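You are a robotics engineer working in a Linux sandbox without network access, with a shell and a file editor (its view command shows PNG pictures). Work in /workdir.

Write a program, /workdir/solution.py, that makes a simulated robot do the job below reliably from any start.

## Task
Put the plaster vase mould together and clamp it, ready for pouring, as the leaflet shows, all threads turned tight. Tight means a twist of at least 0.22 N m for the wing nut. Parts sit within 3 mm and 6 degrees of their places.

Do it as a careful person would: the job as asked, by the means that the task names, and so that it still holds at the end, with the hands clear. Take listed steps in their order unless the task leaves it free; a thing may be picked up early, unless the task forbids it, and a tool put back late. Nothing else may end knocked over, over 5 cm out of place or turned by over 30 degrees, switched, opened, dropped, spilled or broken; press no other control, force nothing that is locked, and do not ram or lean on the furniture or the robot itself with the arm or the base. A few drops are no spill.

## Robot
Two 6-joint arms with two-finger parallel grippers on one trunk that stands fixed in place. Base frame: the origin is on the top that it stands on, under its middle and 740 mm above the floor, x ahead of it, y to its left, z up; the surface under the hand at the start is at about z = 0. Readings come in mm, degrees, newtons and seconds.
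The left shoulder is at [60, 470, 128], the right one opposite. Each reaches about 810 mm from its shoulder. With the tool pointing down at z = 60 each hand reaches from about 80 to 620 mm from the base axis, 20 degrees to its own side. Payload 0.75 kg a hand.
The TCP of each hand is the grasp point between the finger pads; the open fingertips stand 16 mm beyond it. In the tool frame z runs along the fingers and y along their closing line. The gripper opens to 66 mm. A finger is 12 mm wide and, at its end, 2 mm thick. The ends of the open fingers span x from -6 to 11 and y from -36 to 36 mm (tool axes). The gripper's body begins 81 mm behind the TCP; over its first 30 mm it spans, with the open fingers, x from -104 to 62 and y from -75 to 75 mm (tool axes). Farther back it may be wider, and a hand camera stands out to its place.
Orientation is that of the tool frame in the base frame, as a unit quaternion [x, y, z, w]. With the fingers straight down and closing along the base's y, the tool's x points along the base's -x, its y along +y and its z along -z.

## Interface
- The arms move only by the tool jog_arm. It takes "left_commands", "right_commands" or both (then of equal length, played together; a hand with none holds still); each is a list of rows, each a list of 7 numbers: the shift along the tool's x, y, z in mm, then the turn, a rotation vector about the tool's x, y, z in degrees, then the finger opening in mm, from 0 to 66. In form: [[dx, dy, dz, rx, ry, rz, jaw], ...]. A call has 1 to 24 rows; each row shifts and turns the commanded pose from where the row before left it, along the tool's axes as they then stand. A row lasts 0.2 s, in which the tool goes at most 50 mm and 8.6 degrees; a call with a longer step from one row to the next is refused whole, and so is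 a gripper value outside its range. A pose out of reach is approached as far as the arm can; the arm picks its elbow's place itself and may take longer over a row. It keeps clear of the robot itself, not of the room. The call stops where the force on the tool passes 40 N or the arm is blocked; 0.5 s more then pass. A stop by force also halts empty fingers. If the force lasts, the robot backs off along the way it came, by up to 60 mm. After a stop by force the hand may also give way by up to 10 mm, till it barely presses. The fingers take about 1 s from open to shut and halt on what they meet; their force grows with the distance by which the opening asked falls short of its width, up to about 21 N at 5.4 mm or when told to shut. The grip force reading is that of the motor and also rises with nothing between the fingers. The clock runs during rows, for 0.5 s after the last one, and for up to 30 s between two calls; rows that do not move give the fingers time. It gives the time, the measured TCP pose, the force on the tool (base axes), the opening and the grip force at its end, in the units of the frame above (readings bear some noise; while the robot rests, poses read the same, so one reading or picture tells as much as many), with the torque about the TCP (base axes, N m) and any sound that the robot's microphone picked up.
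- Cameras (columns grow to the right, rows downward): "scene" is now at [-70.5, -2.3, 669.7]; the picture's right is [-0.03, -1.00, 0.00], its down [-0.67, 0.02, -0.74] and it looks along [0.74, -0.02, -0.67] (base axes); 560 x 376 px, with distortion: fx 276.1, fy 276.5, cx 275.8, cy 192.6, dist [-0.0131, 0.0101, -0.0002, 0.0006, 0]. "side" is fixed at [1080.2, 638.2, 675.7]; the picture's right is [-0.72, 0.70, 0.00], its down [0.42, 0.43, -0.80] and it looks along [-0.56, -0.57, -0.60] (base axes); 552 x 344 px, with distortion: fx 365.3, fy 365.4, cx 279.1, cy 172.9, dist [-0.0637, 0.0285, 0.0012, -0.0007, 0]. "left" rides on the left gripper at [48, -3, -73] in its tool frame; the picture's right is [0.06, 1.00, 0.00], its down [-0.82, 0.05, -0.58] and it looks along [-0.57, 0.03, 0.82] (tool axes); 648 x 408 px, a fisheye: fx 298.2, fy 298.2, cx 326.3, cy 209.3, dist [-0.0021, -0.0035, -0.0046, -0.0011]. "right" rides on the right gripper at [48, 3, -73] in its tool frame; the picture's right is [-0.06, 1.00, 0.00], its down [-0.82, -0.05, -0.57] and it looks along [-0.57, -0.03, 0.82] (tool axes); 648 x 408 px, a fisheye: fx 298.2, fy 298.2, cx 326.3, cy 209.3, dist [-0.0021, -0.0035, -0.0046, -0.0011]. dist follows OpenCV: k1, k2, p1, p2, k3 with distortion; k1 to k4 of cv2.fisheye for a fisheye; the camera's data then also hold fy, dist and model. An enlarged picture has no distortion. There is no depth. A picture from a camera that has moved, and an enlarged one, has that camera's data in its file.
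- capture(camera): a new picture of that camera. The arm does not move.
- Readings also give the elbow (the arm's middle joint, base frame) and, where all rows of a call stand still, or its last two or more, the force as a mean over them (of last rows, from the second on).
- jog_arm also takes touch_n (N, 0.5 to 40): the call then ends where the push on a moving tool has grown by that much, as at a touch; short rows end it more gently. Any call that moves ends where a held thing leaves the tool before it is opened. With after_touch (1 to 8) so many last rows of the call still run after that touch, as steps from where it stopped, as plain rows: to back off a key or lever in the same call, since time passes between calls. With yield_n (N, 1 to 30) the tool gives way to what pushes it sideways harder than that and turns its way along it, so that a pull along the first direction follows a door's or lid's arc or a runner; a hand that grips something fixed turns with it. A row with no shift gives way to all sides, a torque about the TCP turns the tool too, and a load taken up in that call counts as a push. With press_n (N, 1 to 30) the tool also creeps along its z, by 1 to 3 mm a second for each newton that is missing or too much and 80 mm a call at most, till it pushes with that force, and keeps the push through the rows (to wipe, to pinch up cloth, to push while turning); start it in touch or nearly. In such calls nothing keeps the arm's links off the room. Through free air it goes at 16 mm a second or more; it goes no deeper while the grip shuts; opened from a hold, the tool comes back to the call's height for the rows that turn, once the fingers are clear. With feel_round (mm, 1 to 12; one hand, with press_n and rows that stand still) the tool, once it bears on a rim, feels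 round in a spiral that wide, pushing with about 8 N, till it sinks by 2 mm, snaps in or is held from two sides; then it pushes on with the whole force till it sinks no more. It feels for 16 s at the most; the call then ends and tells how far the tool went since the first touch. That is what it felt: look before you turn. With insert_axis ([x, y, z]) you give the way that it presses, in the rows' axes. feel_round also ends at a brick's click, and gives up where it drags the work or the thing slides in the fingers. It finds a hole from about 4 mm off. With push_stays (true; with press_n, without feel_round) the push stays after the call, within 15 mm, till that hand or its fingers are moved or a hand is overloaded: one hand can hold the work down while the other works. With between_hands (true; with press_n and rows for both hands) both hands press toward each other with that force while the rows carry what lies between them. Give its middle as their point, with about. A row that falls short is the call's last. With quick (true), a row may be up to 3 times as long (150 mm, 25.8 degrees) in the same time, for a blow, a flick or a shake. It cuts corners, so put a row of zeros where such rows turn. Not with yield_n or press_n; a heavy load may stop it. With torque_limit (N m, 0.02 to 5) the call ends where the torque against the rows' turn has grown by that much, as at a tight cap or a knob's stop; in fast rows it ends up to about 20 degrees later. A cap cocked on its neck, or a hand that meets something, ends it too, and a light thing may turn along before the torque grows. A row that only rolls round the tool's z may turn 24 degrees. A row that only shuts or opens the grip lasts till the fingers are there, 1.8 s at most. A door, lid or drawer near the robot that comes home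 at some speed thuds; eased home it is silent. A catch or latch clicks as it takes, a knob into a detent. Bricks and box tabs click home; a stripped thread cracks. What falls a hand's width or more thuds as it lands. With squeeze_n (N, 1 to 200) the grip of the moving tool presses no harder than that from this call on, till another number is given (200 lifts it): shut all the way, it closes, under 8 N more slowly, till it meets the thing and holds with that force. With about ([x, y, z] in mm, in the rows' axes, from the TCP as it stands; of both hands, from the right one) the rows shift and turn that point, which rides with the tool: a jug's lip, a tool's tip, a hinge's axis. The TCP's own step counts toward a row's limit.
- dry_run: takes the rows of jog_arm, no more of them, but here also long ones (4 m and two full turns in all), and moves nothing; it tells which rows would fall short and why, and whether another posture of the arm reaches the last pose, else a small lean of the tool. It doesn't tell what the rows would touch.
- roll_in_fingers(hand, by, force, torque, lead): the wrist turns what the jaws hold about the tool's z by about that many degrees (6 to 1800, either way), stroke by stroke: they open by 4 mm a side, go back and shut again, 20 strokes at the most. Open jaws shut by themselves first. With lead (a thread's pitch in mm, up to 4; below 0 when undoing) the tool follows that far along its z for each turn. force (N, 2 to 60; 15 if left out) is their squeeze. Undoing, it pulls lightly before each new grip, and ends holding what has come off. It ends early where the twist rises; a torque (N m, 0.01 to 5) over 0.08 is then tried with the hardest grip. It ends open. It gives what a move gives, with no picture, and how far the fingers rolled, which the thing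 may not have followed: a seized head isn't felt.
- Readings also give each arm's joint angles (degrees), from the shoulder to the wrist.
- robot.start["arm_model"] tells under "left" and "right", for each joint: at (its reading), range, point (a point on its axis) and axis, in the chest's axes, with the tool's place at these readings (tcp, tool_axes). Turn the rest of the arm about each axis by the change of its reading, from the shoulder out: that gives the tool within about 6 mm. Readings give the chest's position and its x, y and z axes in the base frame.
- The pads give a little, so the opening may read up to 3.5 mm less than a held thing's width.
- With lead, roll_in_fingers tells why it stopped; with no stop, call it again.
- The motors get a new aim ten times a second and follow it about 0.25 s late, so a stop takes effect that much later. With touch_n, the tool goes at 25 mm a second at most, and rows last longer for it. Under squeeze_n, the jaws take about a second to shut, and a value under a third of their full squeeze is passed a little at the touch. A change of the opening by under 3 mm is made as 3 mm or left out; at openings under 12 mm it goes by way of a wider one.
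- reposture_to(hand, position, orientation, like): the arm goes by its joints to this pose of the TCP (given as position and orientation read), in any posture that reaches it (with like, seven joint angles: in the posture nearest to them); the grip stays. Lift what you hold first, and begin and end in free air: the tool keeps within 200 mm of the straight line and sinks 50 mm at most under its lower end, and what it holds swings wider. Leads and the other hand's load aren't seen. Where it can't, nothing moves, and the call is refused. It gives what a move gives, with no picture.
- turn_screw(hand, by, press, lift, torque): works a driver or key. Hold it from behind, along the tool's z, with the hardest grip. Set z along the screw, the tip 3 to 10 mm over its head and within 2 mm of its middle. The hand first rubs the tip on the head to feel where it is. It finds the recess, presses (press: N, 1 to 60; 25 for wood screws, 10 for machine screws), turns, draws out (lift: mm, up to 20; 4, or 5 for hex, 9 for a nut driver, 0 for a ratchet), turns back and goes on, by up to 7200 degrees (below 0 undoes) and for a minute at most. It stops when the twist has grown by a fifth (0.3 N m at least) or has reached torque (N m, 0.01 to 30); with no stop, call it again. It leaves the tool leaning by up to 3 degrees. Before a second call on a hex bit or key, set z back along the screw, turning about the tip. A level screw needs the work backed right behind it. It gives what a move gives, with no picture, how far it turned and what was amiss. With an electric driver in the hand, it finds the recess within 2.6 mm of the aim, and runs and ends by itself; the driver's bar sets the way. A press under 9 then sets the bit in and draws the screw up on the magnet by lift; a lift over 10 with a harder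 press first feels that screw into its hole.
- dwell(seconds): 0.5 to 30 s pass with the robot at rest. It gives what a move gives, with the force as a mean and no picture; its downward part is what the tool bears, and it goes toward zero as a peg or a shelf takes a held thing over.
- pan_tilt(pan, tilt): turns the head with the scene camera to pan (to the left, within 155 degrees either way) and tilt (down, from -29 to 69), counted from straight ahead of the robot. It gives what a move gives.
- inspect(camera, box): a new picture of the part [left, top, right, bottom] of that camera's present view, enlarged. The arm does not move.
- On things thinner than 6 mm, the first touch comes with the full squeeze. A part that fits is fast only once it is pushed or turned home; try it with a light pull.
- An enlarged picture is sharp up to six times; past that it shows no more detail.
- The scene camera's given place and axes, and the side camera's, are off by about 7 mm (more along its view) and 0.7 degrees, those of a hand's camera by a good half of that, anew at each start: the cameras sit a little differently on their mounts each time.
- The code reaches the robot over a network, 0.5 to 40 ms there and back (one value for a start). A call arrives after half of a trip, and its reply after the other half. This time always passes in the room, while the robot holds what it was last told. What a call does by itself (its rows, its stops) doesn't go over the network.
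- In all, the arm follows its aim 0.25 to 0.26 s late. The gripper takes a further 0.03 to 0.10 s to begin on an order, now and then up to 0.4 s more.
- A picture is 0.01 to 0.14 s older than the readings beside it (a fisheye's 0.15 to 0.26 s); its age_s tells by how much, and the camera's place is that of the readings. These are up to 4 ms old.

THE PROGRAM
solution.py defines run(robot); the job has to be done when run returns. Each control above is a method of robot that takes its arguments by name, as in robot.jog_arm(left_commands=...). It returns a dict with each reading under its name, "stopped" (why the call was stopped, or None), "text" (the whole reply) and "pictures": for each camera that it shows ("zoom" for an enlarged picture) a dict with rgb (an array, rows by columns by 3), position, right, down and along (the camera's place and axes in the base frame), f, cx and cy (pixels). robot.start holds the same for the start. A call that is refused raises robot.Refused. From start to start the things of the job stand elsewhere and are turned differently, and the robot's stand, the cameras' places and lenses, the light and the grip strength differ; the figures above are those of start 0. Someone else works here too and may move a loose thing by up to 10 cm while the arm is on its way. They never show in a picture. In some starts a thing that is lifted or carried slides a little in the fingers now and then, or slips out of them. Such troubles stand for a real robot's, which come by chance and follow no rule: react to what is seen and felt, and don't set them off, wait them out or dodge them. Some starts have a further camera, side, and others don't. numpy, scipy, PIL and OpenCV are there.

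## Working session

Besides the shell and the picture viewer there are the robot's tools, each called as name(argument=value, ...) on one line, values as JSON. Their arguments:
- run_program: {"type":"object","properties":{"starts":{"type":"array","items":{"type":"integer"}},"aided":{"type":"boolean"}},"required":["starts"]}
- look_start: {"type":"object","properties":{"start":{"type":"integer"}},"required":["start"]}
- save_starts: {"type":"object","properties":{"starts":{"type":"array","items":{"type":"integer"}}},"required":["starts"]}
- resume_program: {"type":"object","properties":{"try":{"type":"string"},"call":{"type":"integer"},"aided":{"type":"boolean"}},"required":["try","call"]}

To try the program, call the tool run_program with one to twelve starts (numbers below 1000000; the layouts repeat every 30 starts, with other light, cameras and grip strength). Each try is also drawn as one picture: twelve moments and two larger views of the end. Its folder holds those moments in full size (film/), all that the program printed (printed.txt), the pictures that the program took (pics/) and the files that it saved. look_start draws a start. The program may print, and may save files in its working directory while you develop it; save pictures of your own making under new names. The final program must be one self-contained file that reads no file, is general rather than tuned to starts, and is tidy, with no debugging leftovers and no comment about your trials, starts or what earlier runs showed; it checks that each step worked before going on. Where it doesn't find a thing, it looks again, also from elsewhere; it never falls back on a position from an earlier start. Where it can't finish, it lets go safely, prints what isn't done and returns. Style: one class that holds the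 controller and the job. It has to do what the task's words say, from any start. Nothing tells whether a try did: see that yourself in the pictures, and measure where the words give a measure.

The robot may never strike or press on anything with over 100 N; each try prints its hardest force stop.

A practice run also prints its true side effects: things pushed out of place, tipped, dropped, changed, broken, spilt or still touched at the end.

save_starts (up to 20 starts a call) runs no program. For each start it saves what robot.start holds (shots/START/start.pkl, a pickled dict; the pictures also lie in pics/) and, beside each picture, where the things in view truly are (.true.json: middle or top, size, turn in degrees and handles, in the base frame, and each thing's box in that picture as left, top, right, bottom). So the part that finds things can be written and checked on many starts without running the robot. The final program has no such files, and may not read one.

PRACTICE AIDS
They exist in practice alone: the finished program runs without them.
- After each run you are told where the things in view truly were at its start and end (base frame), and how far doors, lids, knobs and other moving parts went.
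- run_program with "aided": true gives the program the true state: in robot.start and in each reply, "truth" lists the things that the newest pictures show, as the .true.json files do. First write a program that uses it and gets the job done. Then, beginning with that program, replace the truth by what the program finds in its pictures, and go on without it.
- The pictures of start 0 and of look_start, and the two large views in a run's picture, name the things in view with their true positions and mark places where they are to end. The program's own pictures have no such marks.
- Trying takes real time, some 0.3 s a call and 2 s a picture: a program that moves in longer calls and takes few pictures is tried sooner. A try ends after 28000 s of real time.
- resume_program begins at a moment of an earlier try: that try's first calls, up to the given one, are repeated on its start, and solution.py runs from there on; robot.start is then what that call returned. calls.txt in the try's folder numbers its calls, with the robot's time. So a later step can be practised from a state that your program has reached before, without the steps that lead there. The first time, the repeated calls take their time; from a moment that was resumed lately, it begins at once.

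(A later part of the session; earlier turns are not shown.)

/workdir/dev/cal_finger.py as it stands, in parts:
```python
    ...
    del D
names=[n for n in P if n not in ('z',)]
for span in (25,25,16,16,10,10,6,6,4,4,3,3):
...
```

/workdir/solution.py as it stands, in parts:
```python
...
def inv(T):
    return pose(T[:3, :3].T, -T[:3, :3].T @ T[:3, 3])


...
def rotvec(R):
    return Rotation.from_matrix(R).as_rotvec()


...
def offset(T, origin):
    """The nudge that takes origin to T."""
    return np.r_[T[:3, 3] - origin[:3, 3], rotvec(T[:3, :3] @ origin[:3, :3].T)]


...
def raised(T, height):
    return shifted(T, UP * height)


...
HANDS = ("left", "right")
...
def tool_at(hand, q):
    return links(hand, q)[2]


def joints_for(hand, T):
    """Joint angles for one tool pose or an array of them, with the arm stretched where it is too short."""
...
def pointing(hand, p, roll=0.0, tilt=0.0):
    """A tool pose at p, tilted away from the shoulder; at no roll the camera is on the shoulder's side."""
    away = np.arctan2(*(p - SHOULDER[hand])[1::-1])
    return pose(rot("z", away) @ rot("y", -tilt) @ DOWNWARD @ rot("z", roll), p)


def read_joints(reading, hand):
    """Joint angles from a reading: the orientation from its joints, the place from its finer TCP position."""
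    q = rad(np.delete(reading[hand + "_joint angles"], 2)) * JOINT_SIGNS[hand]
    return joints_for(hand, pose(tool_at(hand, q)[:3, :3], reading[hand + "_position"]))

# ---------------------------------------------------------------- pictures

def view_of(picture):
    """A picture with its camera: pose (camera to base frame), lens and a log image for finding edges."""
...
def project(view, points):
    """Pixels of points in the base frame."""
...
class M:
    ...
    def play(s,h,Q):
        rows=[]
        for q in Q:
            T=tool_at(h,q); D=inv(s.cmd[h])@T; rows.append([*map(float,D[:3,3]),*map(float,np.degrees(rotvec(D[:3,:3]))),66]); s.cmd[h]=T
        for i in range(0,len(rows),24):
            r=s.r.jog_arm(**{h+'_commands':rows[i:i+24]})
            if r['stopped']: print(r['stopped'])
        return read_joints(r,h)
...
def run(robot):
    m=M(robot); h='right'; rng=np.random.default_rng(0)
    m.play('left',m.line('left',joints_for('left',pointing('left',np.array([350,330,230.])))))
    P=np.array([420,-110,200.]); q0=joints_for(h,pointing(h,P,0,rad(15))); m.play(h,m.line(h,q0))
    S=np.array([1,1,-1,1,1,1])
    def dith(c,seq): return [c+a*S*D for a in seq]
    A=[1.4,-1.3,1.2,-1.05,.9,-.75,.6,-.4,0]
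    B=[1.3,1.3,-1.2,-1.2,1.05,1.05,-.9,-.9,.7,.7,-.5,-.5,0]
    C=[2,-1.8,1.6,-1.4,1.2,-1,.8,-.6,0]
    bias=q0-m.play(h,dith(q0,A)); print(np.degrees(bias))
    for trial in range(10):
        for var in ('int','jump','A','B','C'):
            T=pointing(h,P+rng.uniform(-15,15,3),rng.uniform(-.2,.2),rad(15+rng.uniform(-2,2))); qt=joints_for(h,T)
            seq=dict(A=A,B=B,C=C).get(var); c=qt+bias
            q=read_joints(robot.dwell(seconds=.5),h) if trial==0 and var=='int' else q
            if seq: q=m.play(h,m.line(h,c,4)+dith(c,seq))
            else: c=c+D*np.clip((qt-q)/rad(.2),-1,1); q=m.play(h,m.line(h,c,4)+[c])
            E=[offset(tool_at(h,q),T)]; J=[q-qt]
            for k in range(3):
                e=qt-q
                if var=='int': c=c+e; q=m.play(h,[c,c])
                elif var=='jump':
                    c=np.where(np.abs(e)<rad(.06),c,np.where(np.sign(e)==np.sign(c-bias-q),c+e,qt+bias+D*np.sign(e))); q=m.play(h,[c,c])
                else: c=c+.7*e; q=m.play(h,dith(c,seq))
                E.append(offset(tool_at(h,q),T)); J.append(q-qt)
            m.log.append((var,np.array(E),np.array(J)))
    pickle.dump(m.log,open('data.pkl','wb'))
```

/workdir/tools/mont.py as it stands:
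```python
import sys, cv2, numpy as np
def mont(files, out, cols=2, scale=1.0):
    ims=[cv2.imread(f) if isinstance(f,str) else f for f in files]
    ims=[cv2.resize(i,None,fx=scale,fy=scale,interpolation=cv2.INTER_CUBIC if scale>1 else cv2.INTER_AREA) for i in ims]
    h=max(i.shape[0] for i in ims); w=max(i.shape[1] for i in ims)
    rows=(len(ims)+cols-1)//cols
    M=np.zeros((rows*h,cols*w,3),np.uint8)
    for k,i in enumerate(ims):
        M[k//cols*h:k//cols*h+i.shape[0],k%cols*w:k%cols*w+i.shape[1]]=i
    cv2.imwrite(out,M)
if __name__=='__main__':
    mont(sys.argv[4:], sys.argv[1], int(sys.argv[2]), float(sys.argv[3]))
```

View /workdir/view/a.png

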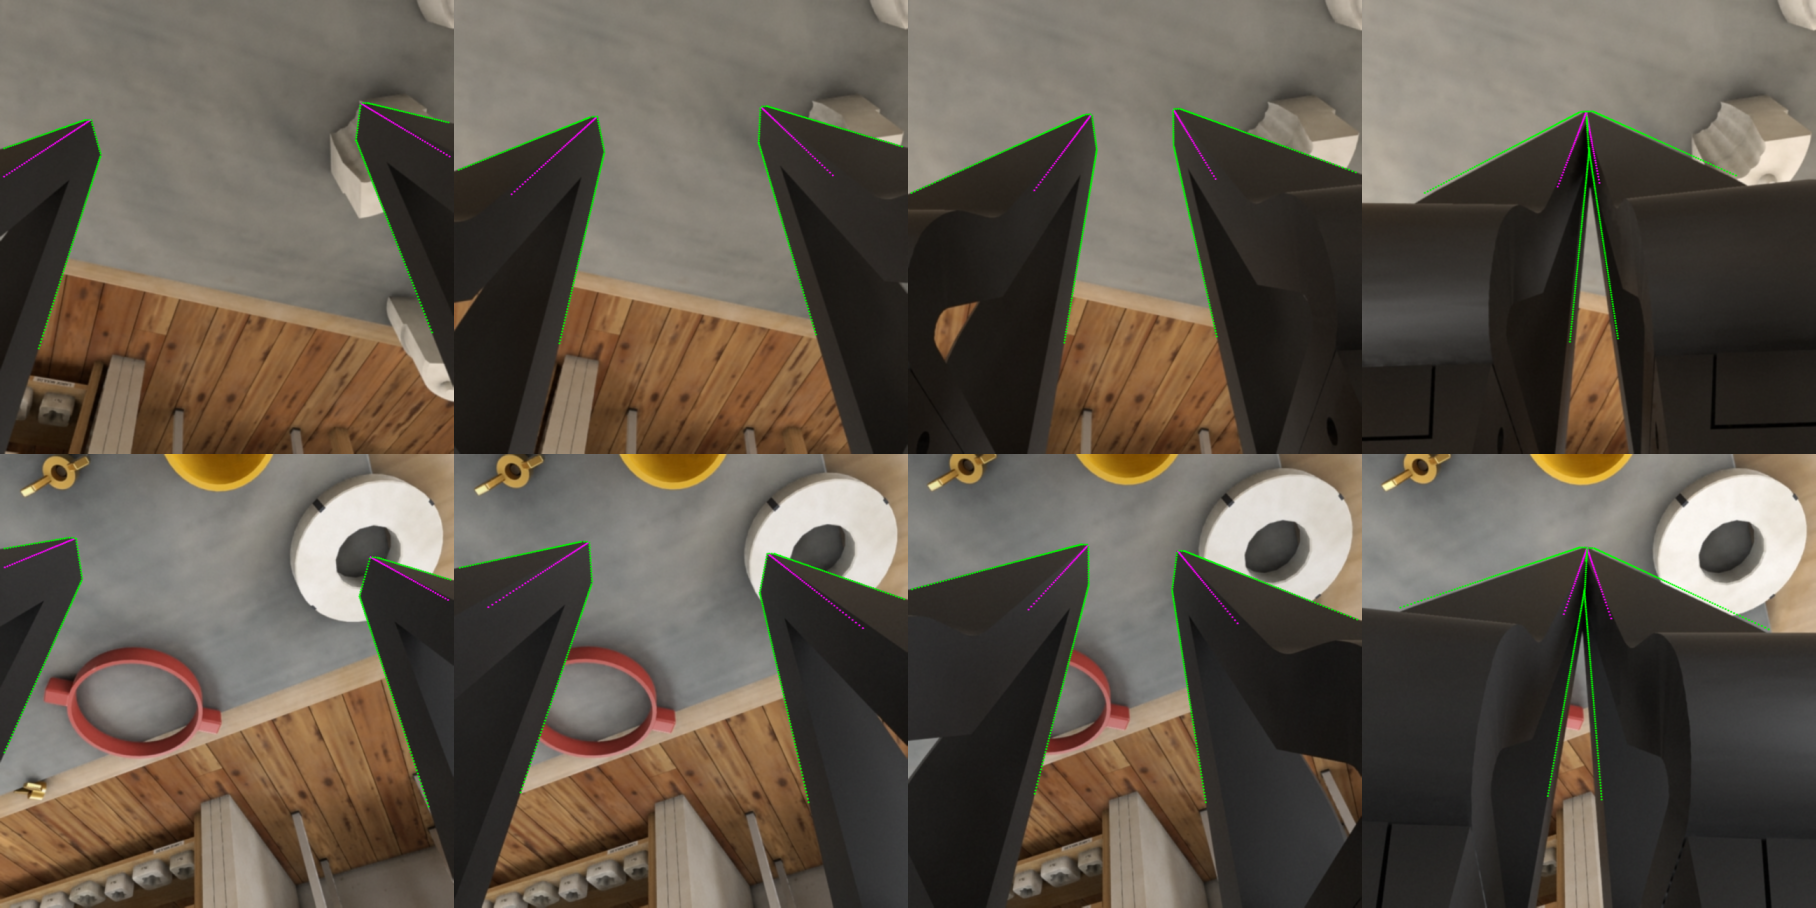

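```bash
cd /workdir && sed -i "s/names=\[n for n in P if n not in ('z',)\]/P.update(a1=-19,b1=21); names=[n for n in P if n not in ('z','a1','b1')]/" dev/cal_finger.py && python dev/cal_finger.py | head -8; ls runs/004_start0/pics | head -40; cat > /tmp/g.py <<'E'
import sys; sys.path.insert(0,'/workdir/tools')
from lib import *
mont([f'shots/{s}/pics/000_scene.png' for s in (2,9,11,13,20,21,23,26,6)],'view/a.png',3,1.15)
E
python /tmp/g.py
```

```text
{'z': 16.0, 'a0': -0.03, 'b0': 9.54, 'i0': -0.25, 'j0': -0.19, 'o0': 1.72, 'a1': -19.0, 'b1': 21.0, 'i1': 5.16, 'j1': 3.0, 'o1': 16.92}
[0.78 0.87 0.83 0.76 0.89 0.8  0.65 0.81 0.9  0.85 0.91 0.76 0.77 0.86 0.9  0.83 0.87 0.75]
(0, 'left') [-0.61  0.08 -1.19] [ 0.06 -0.04 -0.1 ]
(0, 'right') [-0.89 -0.39 -0.92] [-0.13  0.2  -0.26]
(3, 'left') [-0.77 -0.05 -1.14] [0.09 0.29 0.33]
(3, 'right') [-0.96  0.23  0.74] [-0.19 -0.14 -0.09]
(15, 'left') [-0.55 -0.24  0.08] [ 0.08 -0.01  0.56]
(15, 'right') [-0.84 -0.08 -0.43] [-0.18 -0.26  0.07]
000_left.json
000_left.png
000_right.json
000_right.png
000_scene.json
000_scene.png
000_side.json
000_side.png
001_zoom.json
001_zoom.png
002_zoom.json
002_zoom.png
003_zoom.json
003_zoom.png
004_zoom.json
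004_zoom.png
005_zoom.json
005_zoom.png
006_zoom.json
006_zoom.png
007_zoom.json
007_zoom.png
008_zoom.json
008_zoom.png
009_zoom.json
009_zoom.png
010_zoom.json
010_zoom.png
011_left.json
011_left.png
```

View /workdir/view/a.png

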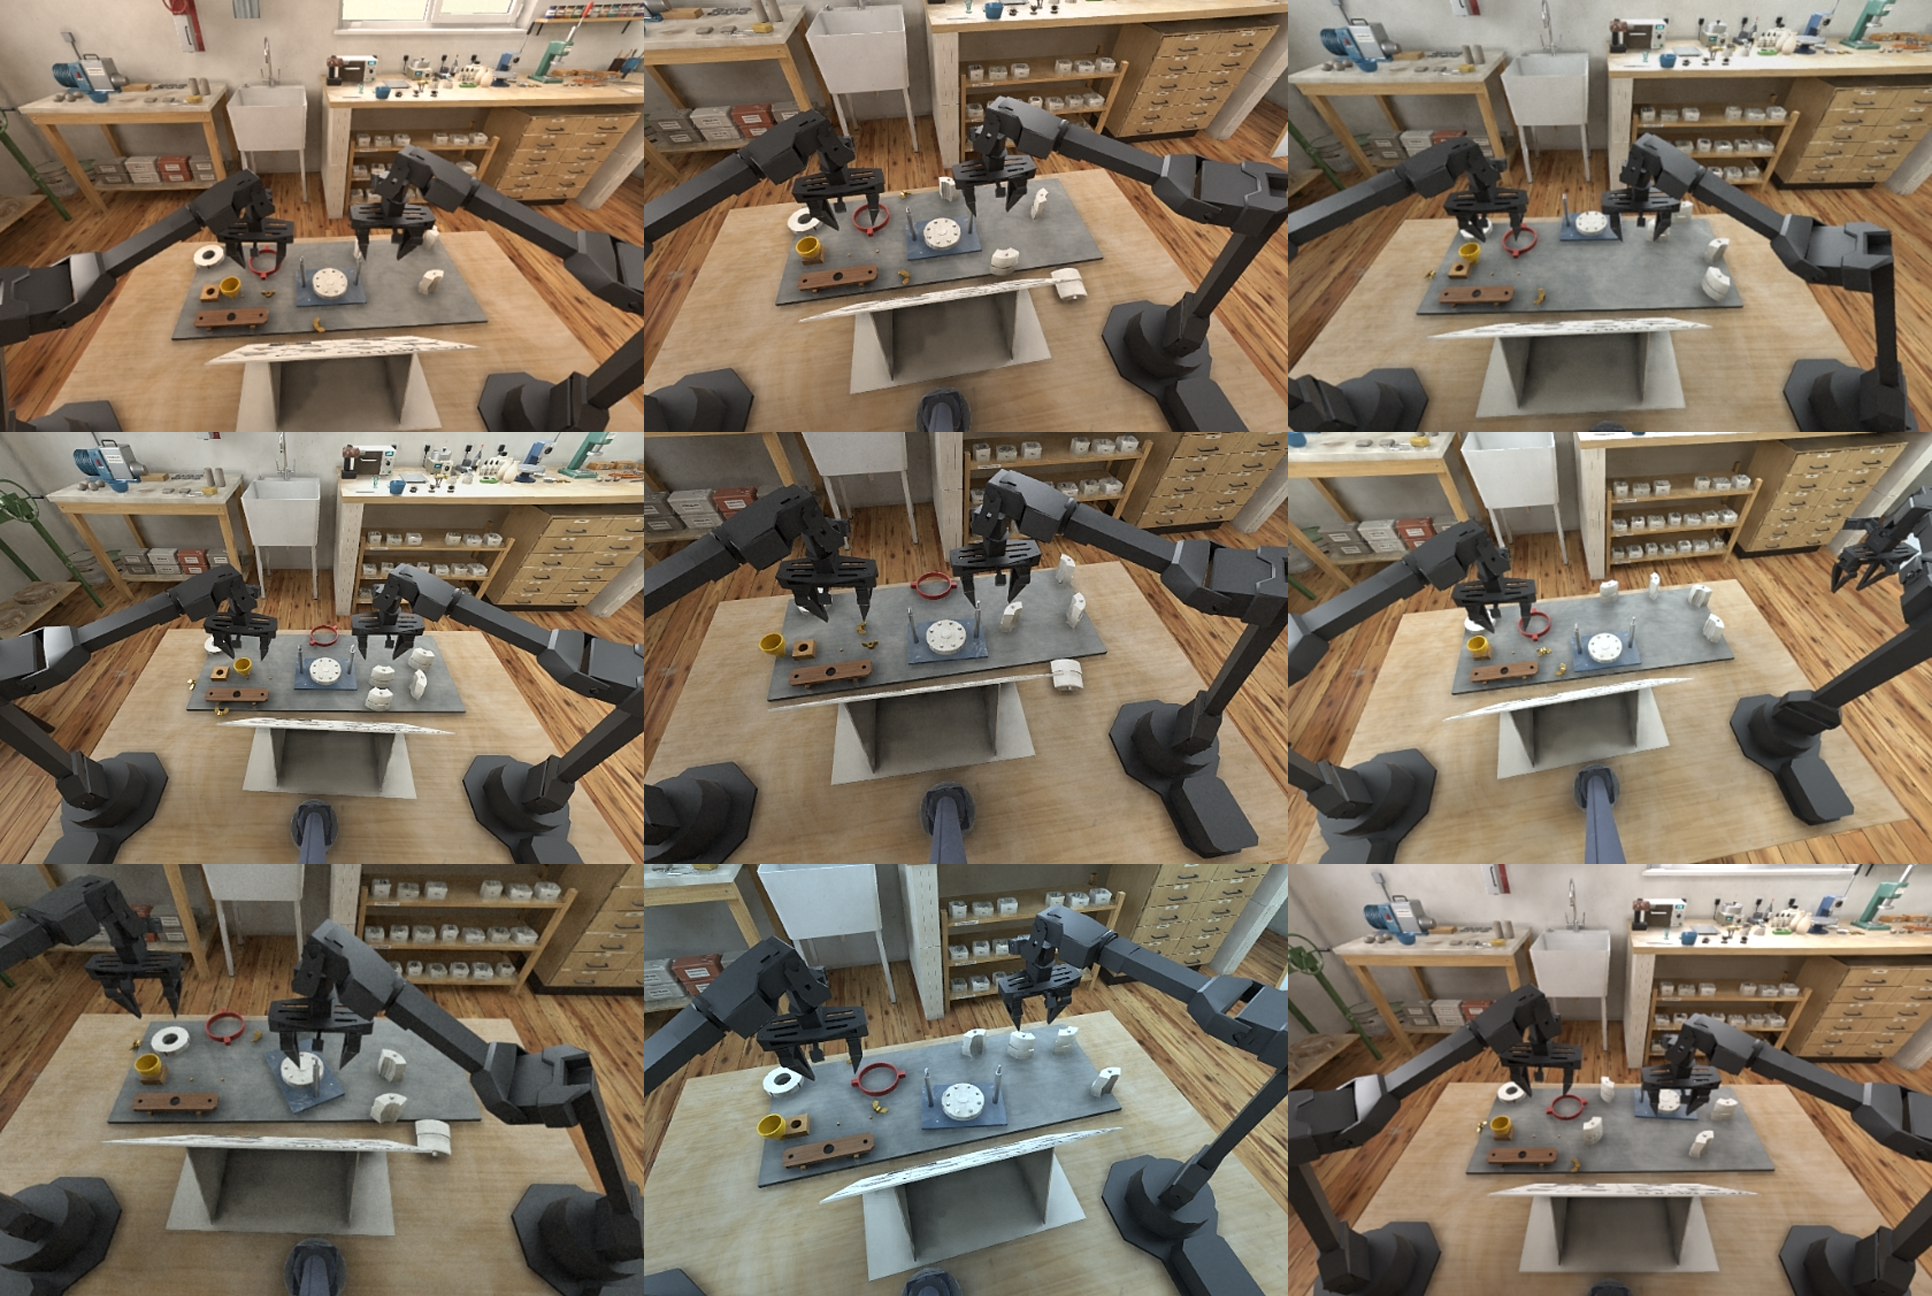

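```bash
cd /workdir && cat > dev/t3.py <<'E'
import pickle
D=rad([.25,.8,.6,.22,.3,.35])
def run(robot):
    log=[]; cmd={}
    def play(Q):
        rows={h:[] for h in Q}
        for h in Q:
            for q in Q[h]:
                T=tool_at(h,q); d=inv(cmd[h])@T; rows[h].append([*map(float,d[:3,3]),*map(float,np.degrees(rotvec(d[:3,:3]))),66]); cmd[h]=T
        for i in range(0,len(rows[h]),24):
            r=robot.jog_arm(**{h+'_commands':rows[h][i:i+24] for h in Q})
            if r['stopped']: print(r['stopped'])
        return r
    def go(q,dith=True):
        q0={h:joints_for(h,cmd[h]) for h in q}; n=int(max(np.abs(q[h]-q0[h]).max() for h in q)/.07)+2
        S=np.array([1,1,-1,1,1,1])
        r=play({h:[q0[h]+(q[h]-q0[h])*i/n for i in range(1,n+1)]+[q[h]+a*S*D for a in ([2,-1.8,1.6,-1.4,1.2,-1,.8,-.6,0] if dith else [0])] for h in q})
        for h in q: log.append((h,q[h],read_joints(r,h)))
    for h in HANDS:
        cmd[h]=raised(tool_at(h,read_joints(robot.start,h)),0)
        r=robot.reposture_to(hand=h,position=[float(x) for x in cmd[h][:3,3]],orientation=[float(x) for x in Rotation.from_matrix(cmd[h][:3,:3]).as_quat()])
        print(h,r['clock'],r['stopped'],offset(tool_at(h,read_joints(r,h)),cmd[h]).round(3))
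    sg={'left':1,'right':-1}
    if robot.start['truth'] and [t for t in robot.start['truth'] if 'base' in t['name']][0]['centre'][0] in (413,541):
        for p,ro,ti in (((400,300,200),0,0),((400,300,200),90,0),((400,300,200),-90,0),((560,300,200),0,20),((650,200,200),0,45),((650,200,200),150,45),((420,470,200),0,45),((300,470,200),0,0),((300,470,200),0,-20),((500,470,250),0,70)):
            go({h:joints_for(h,pointing(h,np.array(p)*[1,sg[h],1.],rad(ro),rad(ti))) for h in HANDS})
    go({h:joints_for(h,pointing(h,np.array([330,620*sg[h],230.]))) for h in HANDS},False)
    r=robot.pan_tilt(pan=0,tilt=52); print(r.keys(), list(r['pictures']))
    r=robot.capture(camera='scene'); print(r.keys()); pics=[r['pictures']['scene']]; truth=r['truth']
    v=view_of(pics[0]); px=project(v,np.array([[x,y,z] for x in (200,680) for y in (-570,560) for z in (0,90)])); lo,hi=px.min(0),px.max(0); print(lo,hi)
    h=int(hi[1]-lo[1]); n=int(np.ceil((hi[0]-lo[0])/(h-8)))
    for x in np.linspace(lo[0],hi[0]-h,n):
        r=robot.inspect(camera='scene',box=[int(x),int(lo[1]),int(x)+h,int(lo[1])+h]); pics.append(r['pictures']['zoom'])
    print(r.keys(),pics[-1]['rgb'].shape,pics[-1]['f'])
    pickle.dump(dict(log=log,pics=pics,truth=truth,start=robot.start['truth']),open('data.pkl','wb'))
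E
cat src/*.py dev/t3.py > solution.py
```

```text
(no output)
```

run_program(starts=[0,6,13,23], aided=true)

```text
start 0: the program ran to its end; ended at 93 s after 28 calls; force stops 0; side effects: none; picture: runs/017_start0/film.png
truly, at the start (base frame, mm): mould base middle [413.0, -26.0, 81.0], turned -169.0 degrees; plaster mould side middle [348.0, -193.0, 50.0], turned -71.0 degrees; plaster mould side middle [460.0, -187.0, 50.0], turned 72.0 degrees; plaster mould side middle [609.0, -62.0, 50.0], turned -32.0 degrees; plaster mould side middle [342.0, -330.0, 50.0], turned -138.0 degrees; mould hoop middle [585.0, 166.0, 20.0], turned 107.0 degrees; plaster mould collar middle [606.0, 372.0, 21.0], turned 30.0 degrees; wooden yoke middle [331.0, 257.0, 29.0], turned 91.0 degrees; slip funnel middle [416.0, 286.0, 39.0], turned 37.0 degrees; wing nut middle [611.0, 8.0, 21.0], turned -176.0 degrees; wing nut middle [473.0, 158.0, 21.0], turned -59.0 degrees; vase mould leaflet middle [166.0, -44.0, 133.0], turned 87.0 degrees; mould ware board middle [460.0, -11.0, 16.0], turned 91.0 degrees
truly, at the end (base frame, mm): mould base middle [413.0, -26.0, 81.0], turned -169.0 degrees; plaster mould side middle [348.0, -193.0, 50.0], turned -71.0 degrees; plaster mould side middle [460.0, -187.0, 50.0], turned 72.0 degrees; plaster mould side middle [609.0, -62.0, 50.0], turned -32.0 degrees; plaster mould side middle [342.0, -330.0, 50.0], turned -138.0 degrees; mould hoop middle [585.0, 166.0, 20.0], turned 107.0 degrees; plaster mould collar middle [606.0, 372.0, 21.0], turned 30.0 degrees; wooden yoke middle [331.0, 257.0, 29.0], turned 91.0 degrees; slip funnel middle [416.0, 286.0, 39.0], turned 37.0 degrees; wing nut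 middle [611.0, 8.0, 21.0], turned -176.0 degrees; wing nut middle [473.0, 158.0, 21.0], turned -59.0 degrees
left 0.8 None [ 0.2   -0.3   -2.7    0.004  0.003  0.   ]
right 1.5 None [ 0.6   -0.1   -4.7   -0.009  0.005 -0.   ]
dict_keys(['stopped', 'text', 'clock', 'left_position', 'left_orientation', 'left_wrist_force', 'left_moment', 'left_opening', 'left_grasp_force', 'left_joint angles', 'left_elbow', 'right_position', 'right_orientation', 'right_wrist_force', 'right_moment', 'right_opening', 'right_grasp_force', 'right_joint angles', 'right_elbow', 'chest position', 'chest axes', 'head pan, tilt', 'truth', 'pictures']) []
dict_keys(['stopped', 'text', 'taken', 'truth', 'pictures'])
[ 26.10979859 116.9667536 ] [529.47182763 266.02989942]
dict_keys(['stopped', 'text', '2.51 times; it has an f, cx and cy of its own', 'truth', 'pictures']) (375, 560, 3) 694.3

start 6: the program ran to its end; ended at 93 s after 28 calls; force stops 0; side effects: none; picture: runs/017_start6/film.png
truly, at the start (base frame, mm): mould base middle [541.0, -186.0, 81.0], turned 86.0 degrees; plaster mould side middle [576.0, 5.0, 50.0], turned 125.0 degrees; plaster mould side middle [487.0, -360.0, 50.0], turned 179.0 degrees; plaster mould side middle [401.0, 47.0, 50.0], turned -137.0 degrees; plaster mould side middle [360.0, -257.0, 50.0], turned 34.0 degrees; mould hoop middle [521.0, 137.0, 20.0], turned -160.0 degrees; plaster mould collar middle [587.0, 337.0, 21.0], turned -157.0 degrees; wooden yoke middle [329.0, 237.0, 29.0], turned 91.0 degrees; slip funnel middle [413.0, 314.0, 41.0], turned 91.0 degrees; wing nut middle [445.0, 397.0, 10.0], turned -43.0 degrees; wing nut middle [307.0, 91.0, 21.0], turned -173.0 degrees; vase mould leaflet middle [166.0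, -20.0, 133.0], turned 90.0 degrees; mould ware board middle [459.0, -30.0, 16.0], turned 91.0 degrees
truly, at the end (base frame, mm): mould base middle [541.0, -186.0, 81.0], turned 86.0 degrees; plaster mould side middle [576.0, 5.0, 50.0], turned 125.0 degrees; plaster mould side middle [487.0, -360.0, 50.0], turned 179.0 degrees; plaster mould side middle [401.0, 47.0, 50.0], turned -137.0 degrees; plaster mould side middle [360.0, -257.0, 50.0], turned 34.0 degrees; mould hoop middle [521.0, 137.0, 20.0], turned -160.0 degrees; plaster mould collar middle [587.0, 337.0, 21.0], turned -157.0 degrees; wooden yoke middle [329.0, 237.0, 29.0], turned 91.0 degrees; slip funnel middle [413.0, 314.0, 41.0], turned 91.0 degrees; wing nut middle [445.0, 397.0, 10.0], turned -43.0 degrees; wing nut middle [307.0, 91.0, 21.0], turned -173.0 degrees
left 0.8 None [ 0.6    0.1   -3.7    0.008  0.007  0.   ]
right 1.5 None [ 0.1    0.    -3.4   -0.007  0.005 -0.   ]
dict_keys(['stopped', 'text', 'clock', 'left_position', 'left_orientation', 'left_wrist_force', 'left_moment', 'left_opening', 'left_grasp_force', 'left_joint angles', 'left_elbow', 'right_position', 'right_orientation', 'right_wrist_force', 'right_moment', 'right_opening', 'right_grasp_force', 'right_joint angles', 'right_elbow', 'chest position', 'chest axes', 'head pan, tilt', 'truth', 'pictures']) []
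dict_keys(['stopped', 'text', 'taken', 'truth', 'pictures'])
[ 68.39233044 129.64758558] [487.15980826 253.47584109]
dict_keys(['stopped', 'text', '3.05 times; it has an f, cx and cy of its own', 'truth', 'pictures']) (375, 560, 3) 699.9

start 13: the program ran to its end; ended at 7 s after 9 calls; force stops 0; side effects: none; picture: runs/017_start13/film.png
truly, at the start (base frame, mm): mould base middle [425.0, -30.0, 81.0], turned 90.0 degrees; plaster mould side middle [391.0, -206.0, 50.0], turned 172.0 degrees; plaster mould side middle [463.0, -351.0, 50.0], turned 151.0 degrees; plaster mould side middle [308.0, -184.0, 50.0], turned 171.0 degrees; plaster mould side middle [362.0, -314.0, 50.0], turned -93.0 degrees; mould hoop middle [605.0, -28.0, 20.0], turned 44.0 degrees; plaster mould collar middle [553.0, 361.0, 21.0], turned 140.0 degrees; wooden yoke middle [330.0, 240.0, 29.0], turned 90.0 degrees; slip funnel middle [422.0, 235.0, 39.0], turned -2.0 degrees; wing nut middle [386.0, 406.0, 7.0], turned -149.0 degrees; wing nut middle [284.0, 281.0, 12.0], turned 87.0 degrees; vase mould leaflet middle [164.0, -37.0, 133.0], turned 88.0 degrees; mould ware board middle [455.0, -30.0, 16.0], turned 90.0 degrees
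truly, at the end (base frame, mm): mould base middle [425.0, -30.0, 81.0], turned 90.0 degrees; plaster mould side middle [391.0, -206.0, 50.0], turned 172.0 degrees; plaster mould side middle [463.0, -351.0, 50.0], turned 151.0 degrees; plaster mould side middle [308.0, -184.0, 50.0], turned 171.0 degrees; plaster mould side middle [362.0, -314.0, 50.0], turned -93.0 degrees; mould hoop middle [605.0, -28.0, 20.0], turned 44.0 degrees; plaster mould collar middle [553.0, 361.0, 21.0], turned 140.0 degrees; wooden yoke middle [330.0, 240.0, 29.0], turned 90.0 degrees; slip funnel middle [422.0, 235.0, 39.0], turned -2.0 degrees; wing nut middle [386.0, 406.0, 7.0], turned -149.0 degrees; wing nut middle [284.0, 281.0, 12.0], turned 87.0 degrees
left 0.8 None [ 0.4   -0.3   -3.     0.007  0.006 -0.   ]
right 1.5 None [ 0.1    0.1   -3.2   -0.007  0.006 -0.   ]
dict_keys(['stopped', 'text', 'clock', 'left_position', 'left_orientation', 'left_wrist_force', 'left_moment', 'left_opening', 'left_grasp_force', 'left_joint angles', 'left_elbow', 'right_position', 'right_orientation', 'right_wrist_force', 'right_moment', 'right_opening', 'right_grasp_force', 'right_joint angles', 'right_elbow', 'chest position', 'chest axes', 'head pan, tilt', 'truth', 'pictures']) []
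dict_keys(['stopped', 'text', 'taken', 'truth', 'pictures'])
[ 80.52689231 133.12608702] [474.66147511 249.68059825]
dict_keys(['stopped', 'text', '3.23 times; it has an f, cx and cy of its own', 'truth', 'pictures']) (375, 560, 3) 698.3

start 23: the program ran to its end; ended at 9 s after 10 calls; force stops 0; side effects: none; picture: runs/017_start23/film.png
truly, at the start (base frame, mm): mould base middle [429.0, 38.0, 81.0], turned -154.0 degrees; plaster mould side middle [587.0, 45.0, 50.0], turned 2.0 degrees; plaster mould side middle [431.0, -175.0, 50.0], turned -42.0 degrees; plaster mould side middle [252.0, -247.0, 18.0], turned 21.0 degrees; plaster mould side middle [312.0, -154.0, 50.0], turned 2.0 degrees; mould hoop middle [589.0, 256.0, 20.0], turned 105.0 degrees; plaster mould collar middle [530.0, 389.0, 21.0], turned 91.0 degrees; wooden yoke middle [331.0, 319.0, 29.0], turned 91.0 degrees; slip funnel middle [415.0, 396.0, 41.0], turned 91.0 degrees; wing nut middle [553.0, 164.0, 21.0], turned 175.0 degrees; wing nut middle [526.0, 485.0, 10.0], turned -89.0 degrees; vase mould leaflet middle [163.0, 65.0, 133.0], turned 89.0 degrees; mould ware board middle [463.0, 53.0, 16.0], turned 91.0 degrees
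truly, at the end (base frame, mm): mould base middle [429.0, 38.0, 81.0], turned -154.0 degrees; plaster mould side middle [587.0, 45.0, 50.0], turned 2.0 degrees; plaster mould side middle [431.0, -175.0, 50.0], turned -42.0 degrees; plaster mould side middle [252.0, -247.0, 18.0], turned 21.0 degrees; plaster mould side middle [312.0, -154.0, 50.0], turned 2.0 degrees; mould hoop middle [589.0, 256.0, 20.0], turned 105.0 degrees; plaster mould collar middle [530.0, 389.0, 21.0], turned 91.0 degrees; wooden yoke middle [331.0, 319.0, 29.0], turned 91.0 degrees; slip funnel middle [415.0, 396.0, 41.0], turned 91.0 degrees; wing nut middle [553.0, 164.0, 21.0], turned 175.0 degrees; wing nut middle [526.0, 485.0, 10.0], turned -89.0 degrees
left 0.8 None [ 0.    -0.2   -2.6    0.004  0.008  0.   ]
right 1.5 None [-2.0e-01  3.0e-01 -5.5e+00 -8.0e-03  7.0e-03  1.0e-03]
dict_keys(['stopped', 'text', 'clock', 'left_position', 'left_orientation', 'left_wrist_force', 'left_moment', 'left_opening', 'left_grasp_force', 'left_joint angles', 'left_elbow', 'right_position', 'right_orientation', 'right_wrist_force', 'right_moment', 'right_opening', 'right_grasp_force', 'right_joint angles', 'right_elbow', 'chest position', 'chest axes', 'head pan, tilt', 'truth', 'pictures']) []
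dict_keys(['stopped', 'text', 'taken', 'truth', 'pictures'])
[ 20.04168944 115.38436952] [535.88816918 267.98433042]
dict_keys(['stopped', 'text', '2.47 times; it has an f, cx and cy of its own', 'truth', 'pictures']) (375, 560, 3) 697.5
```

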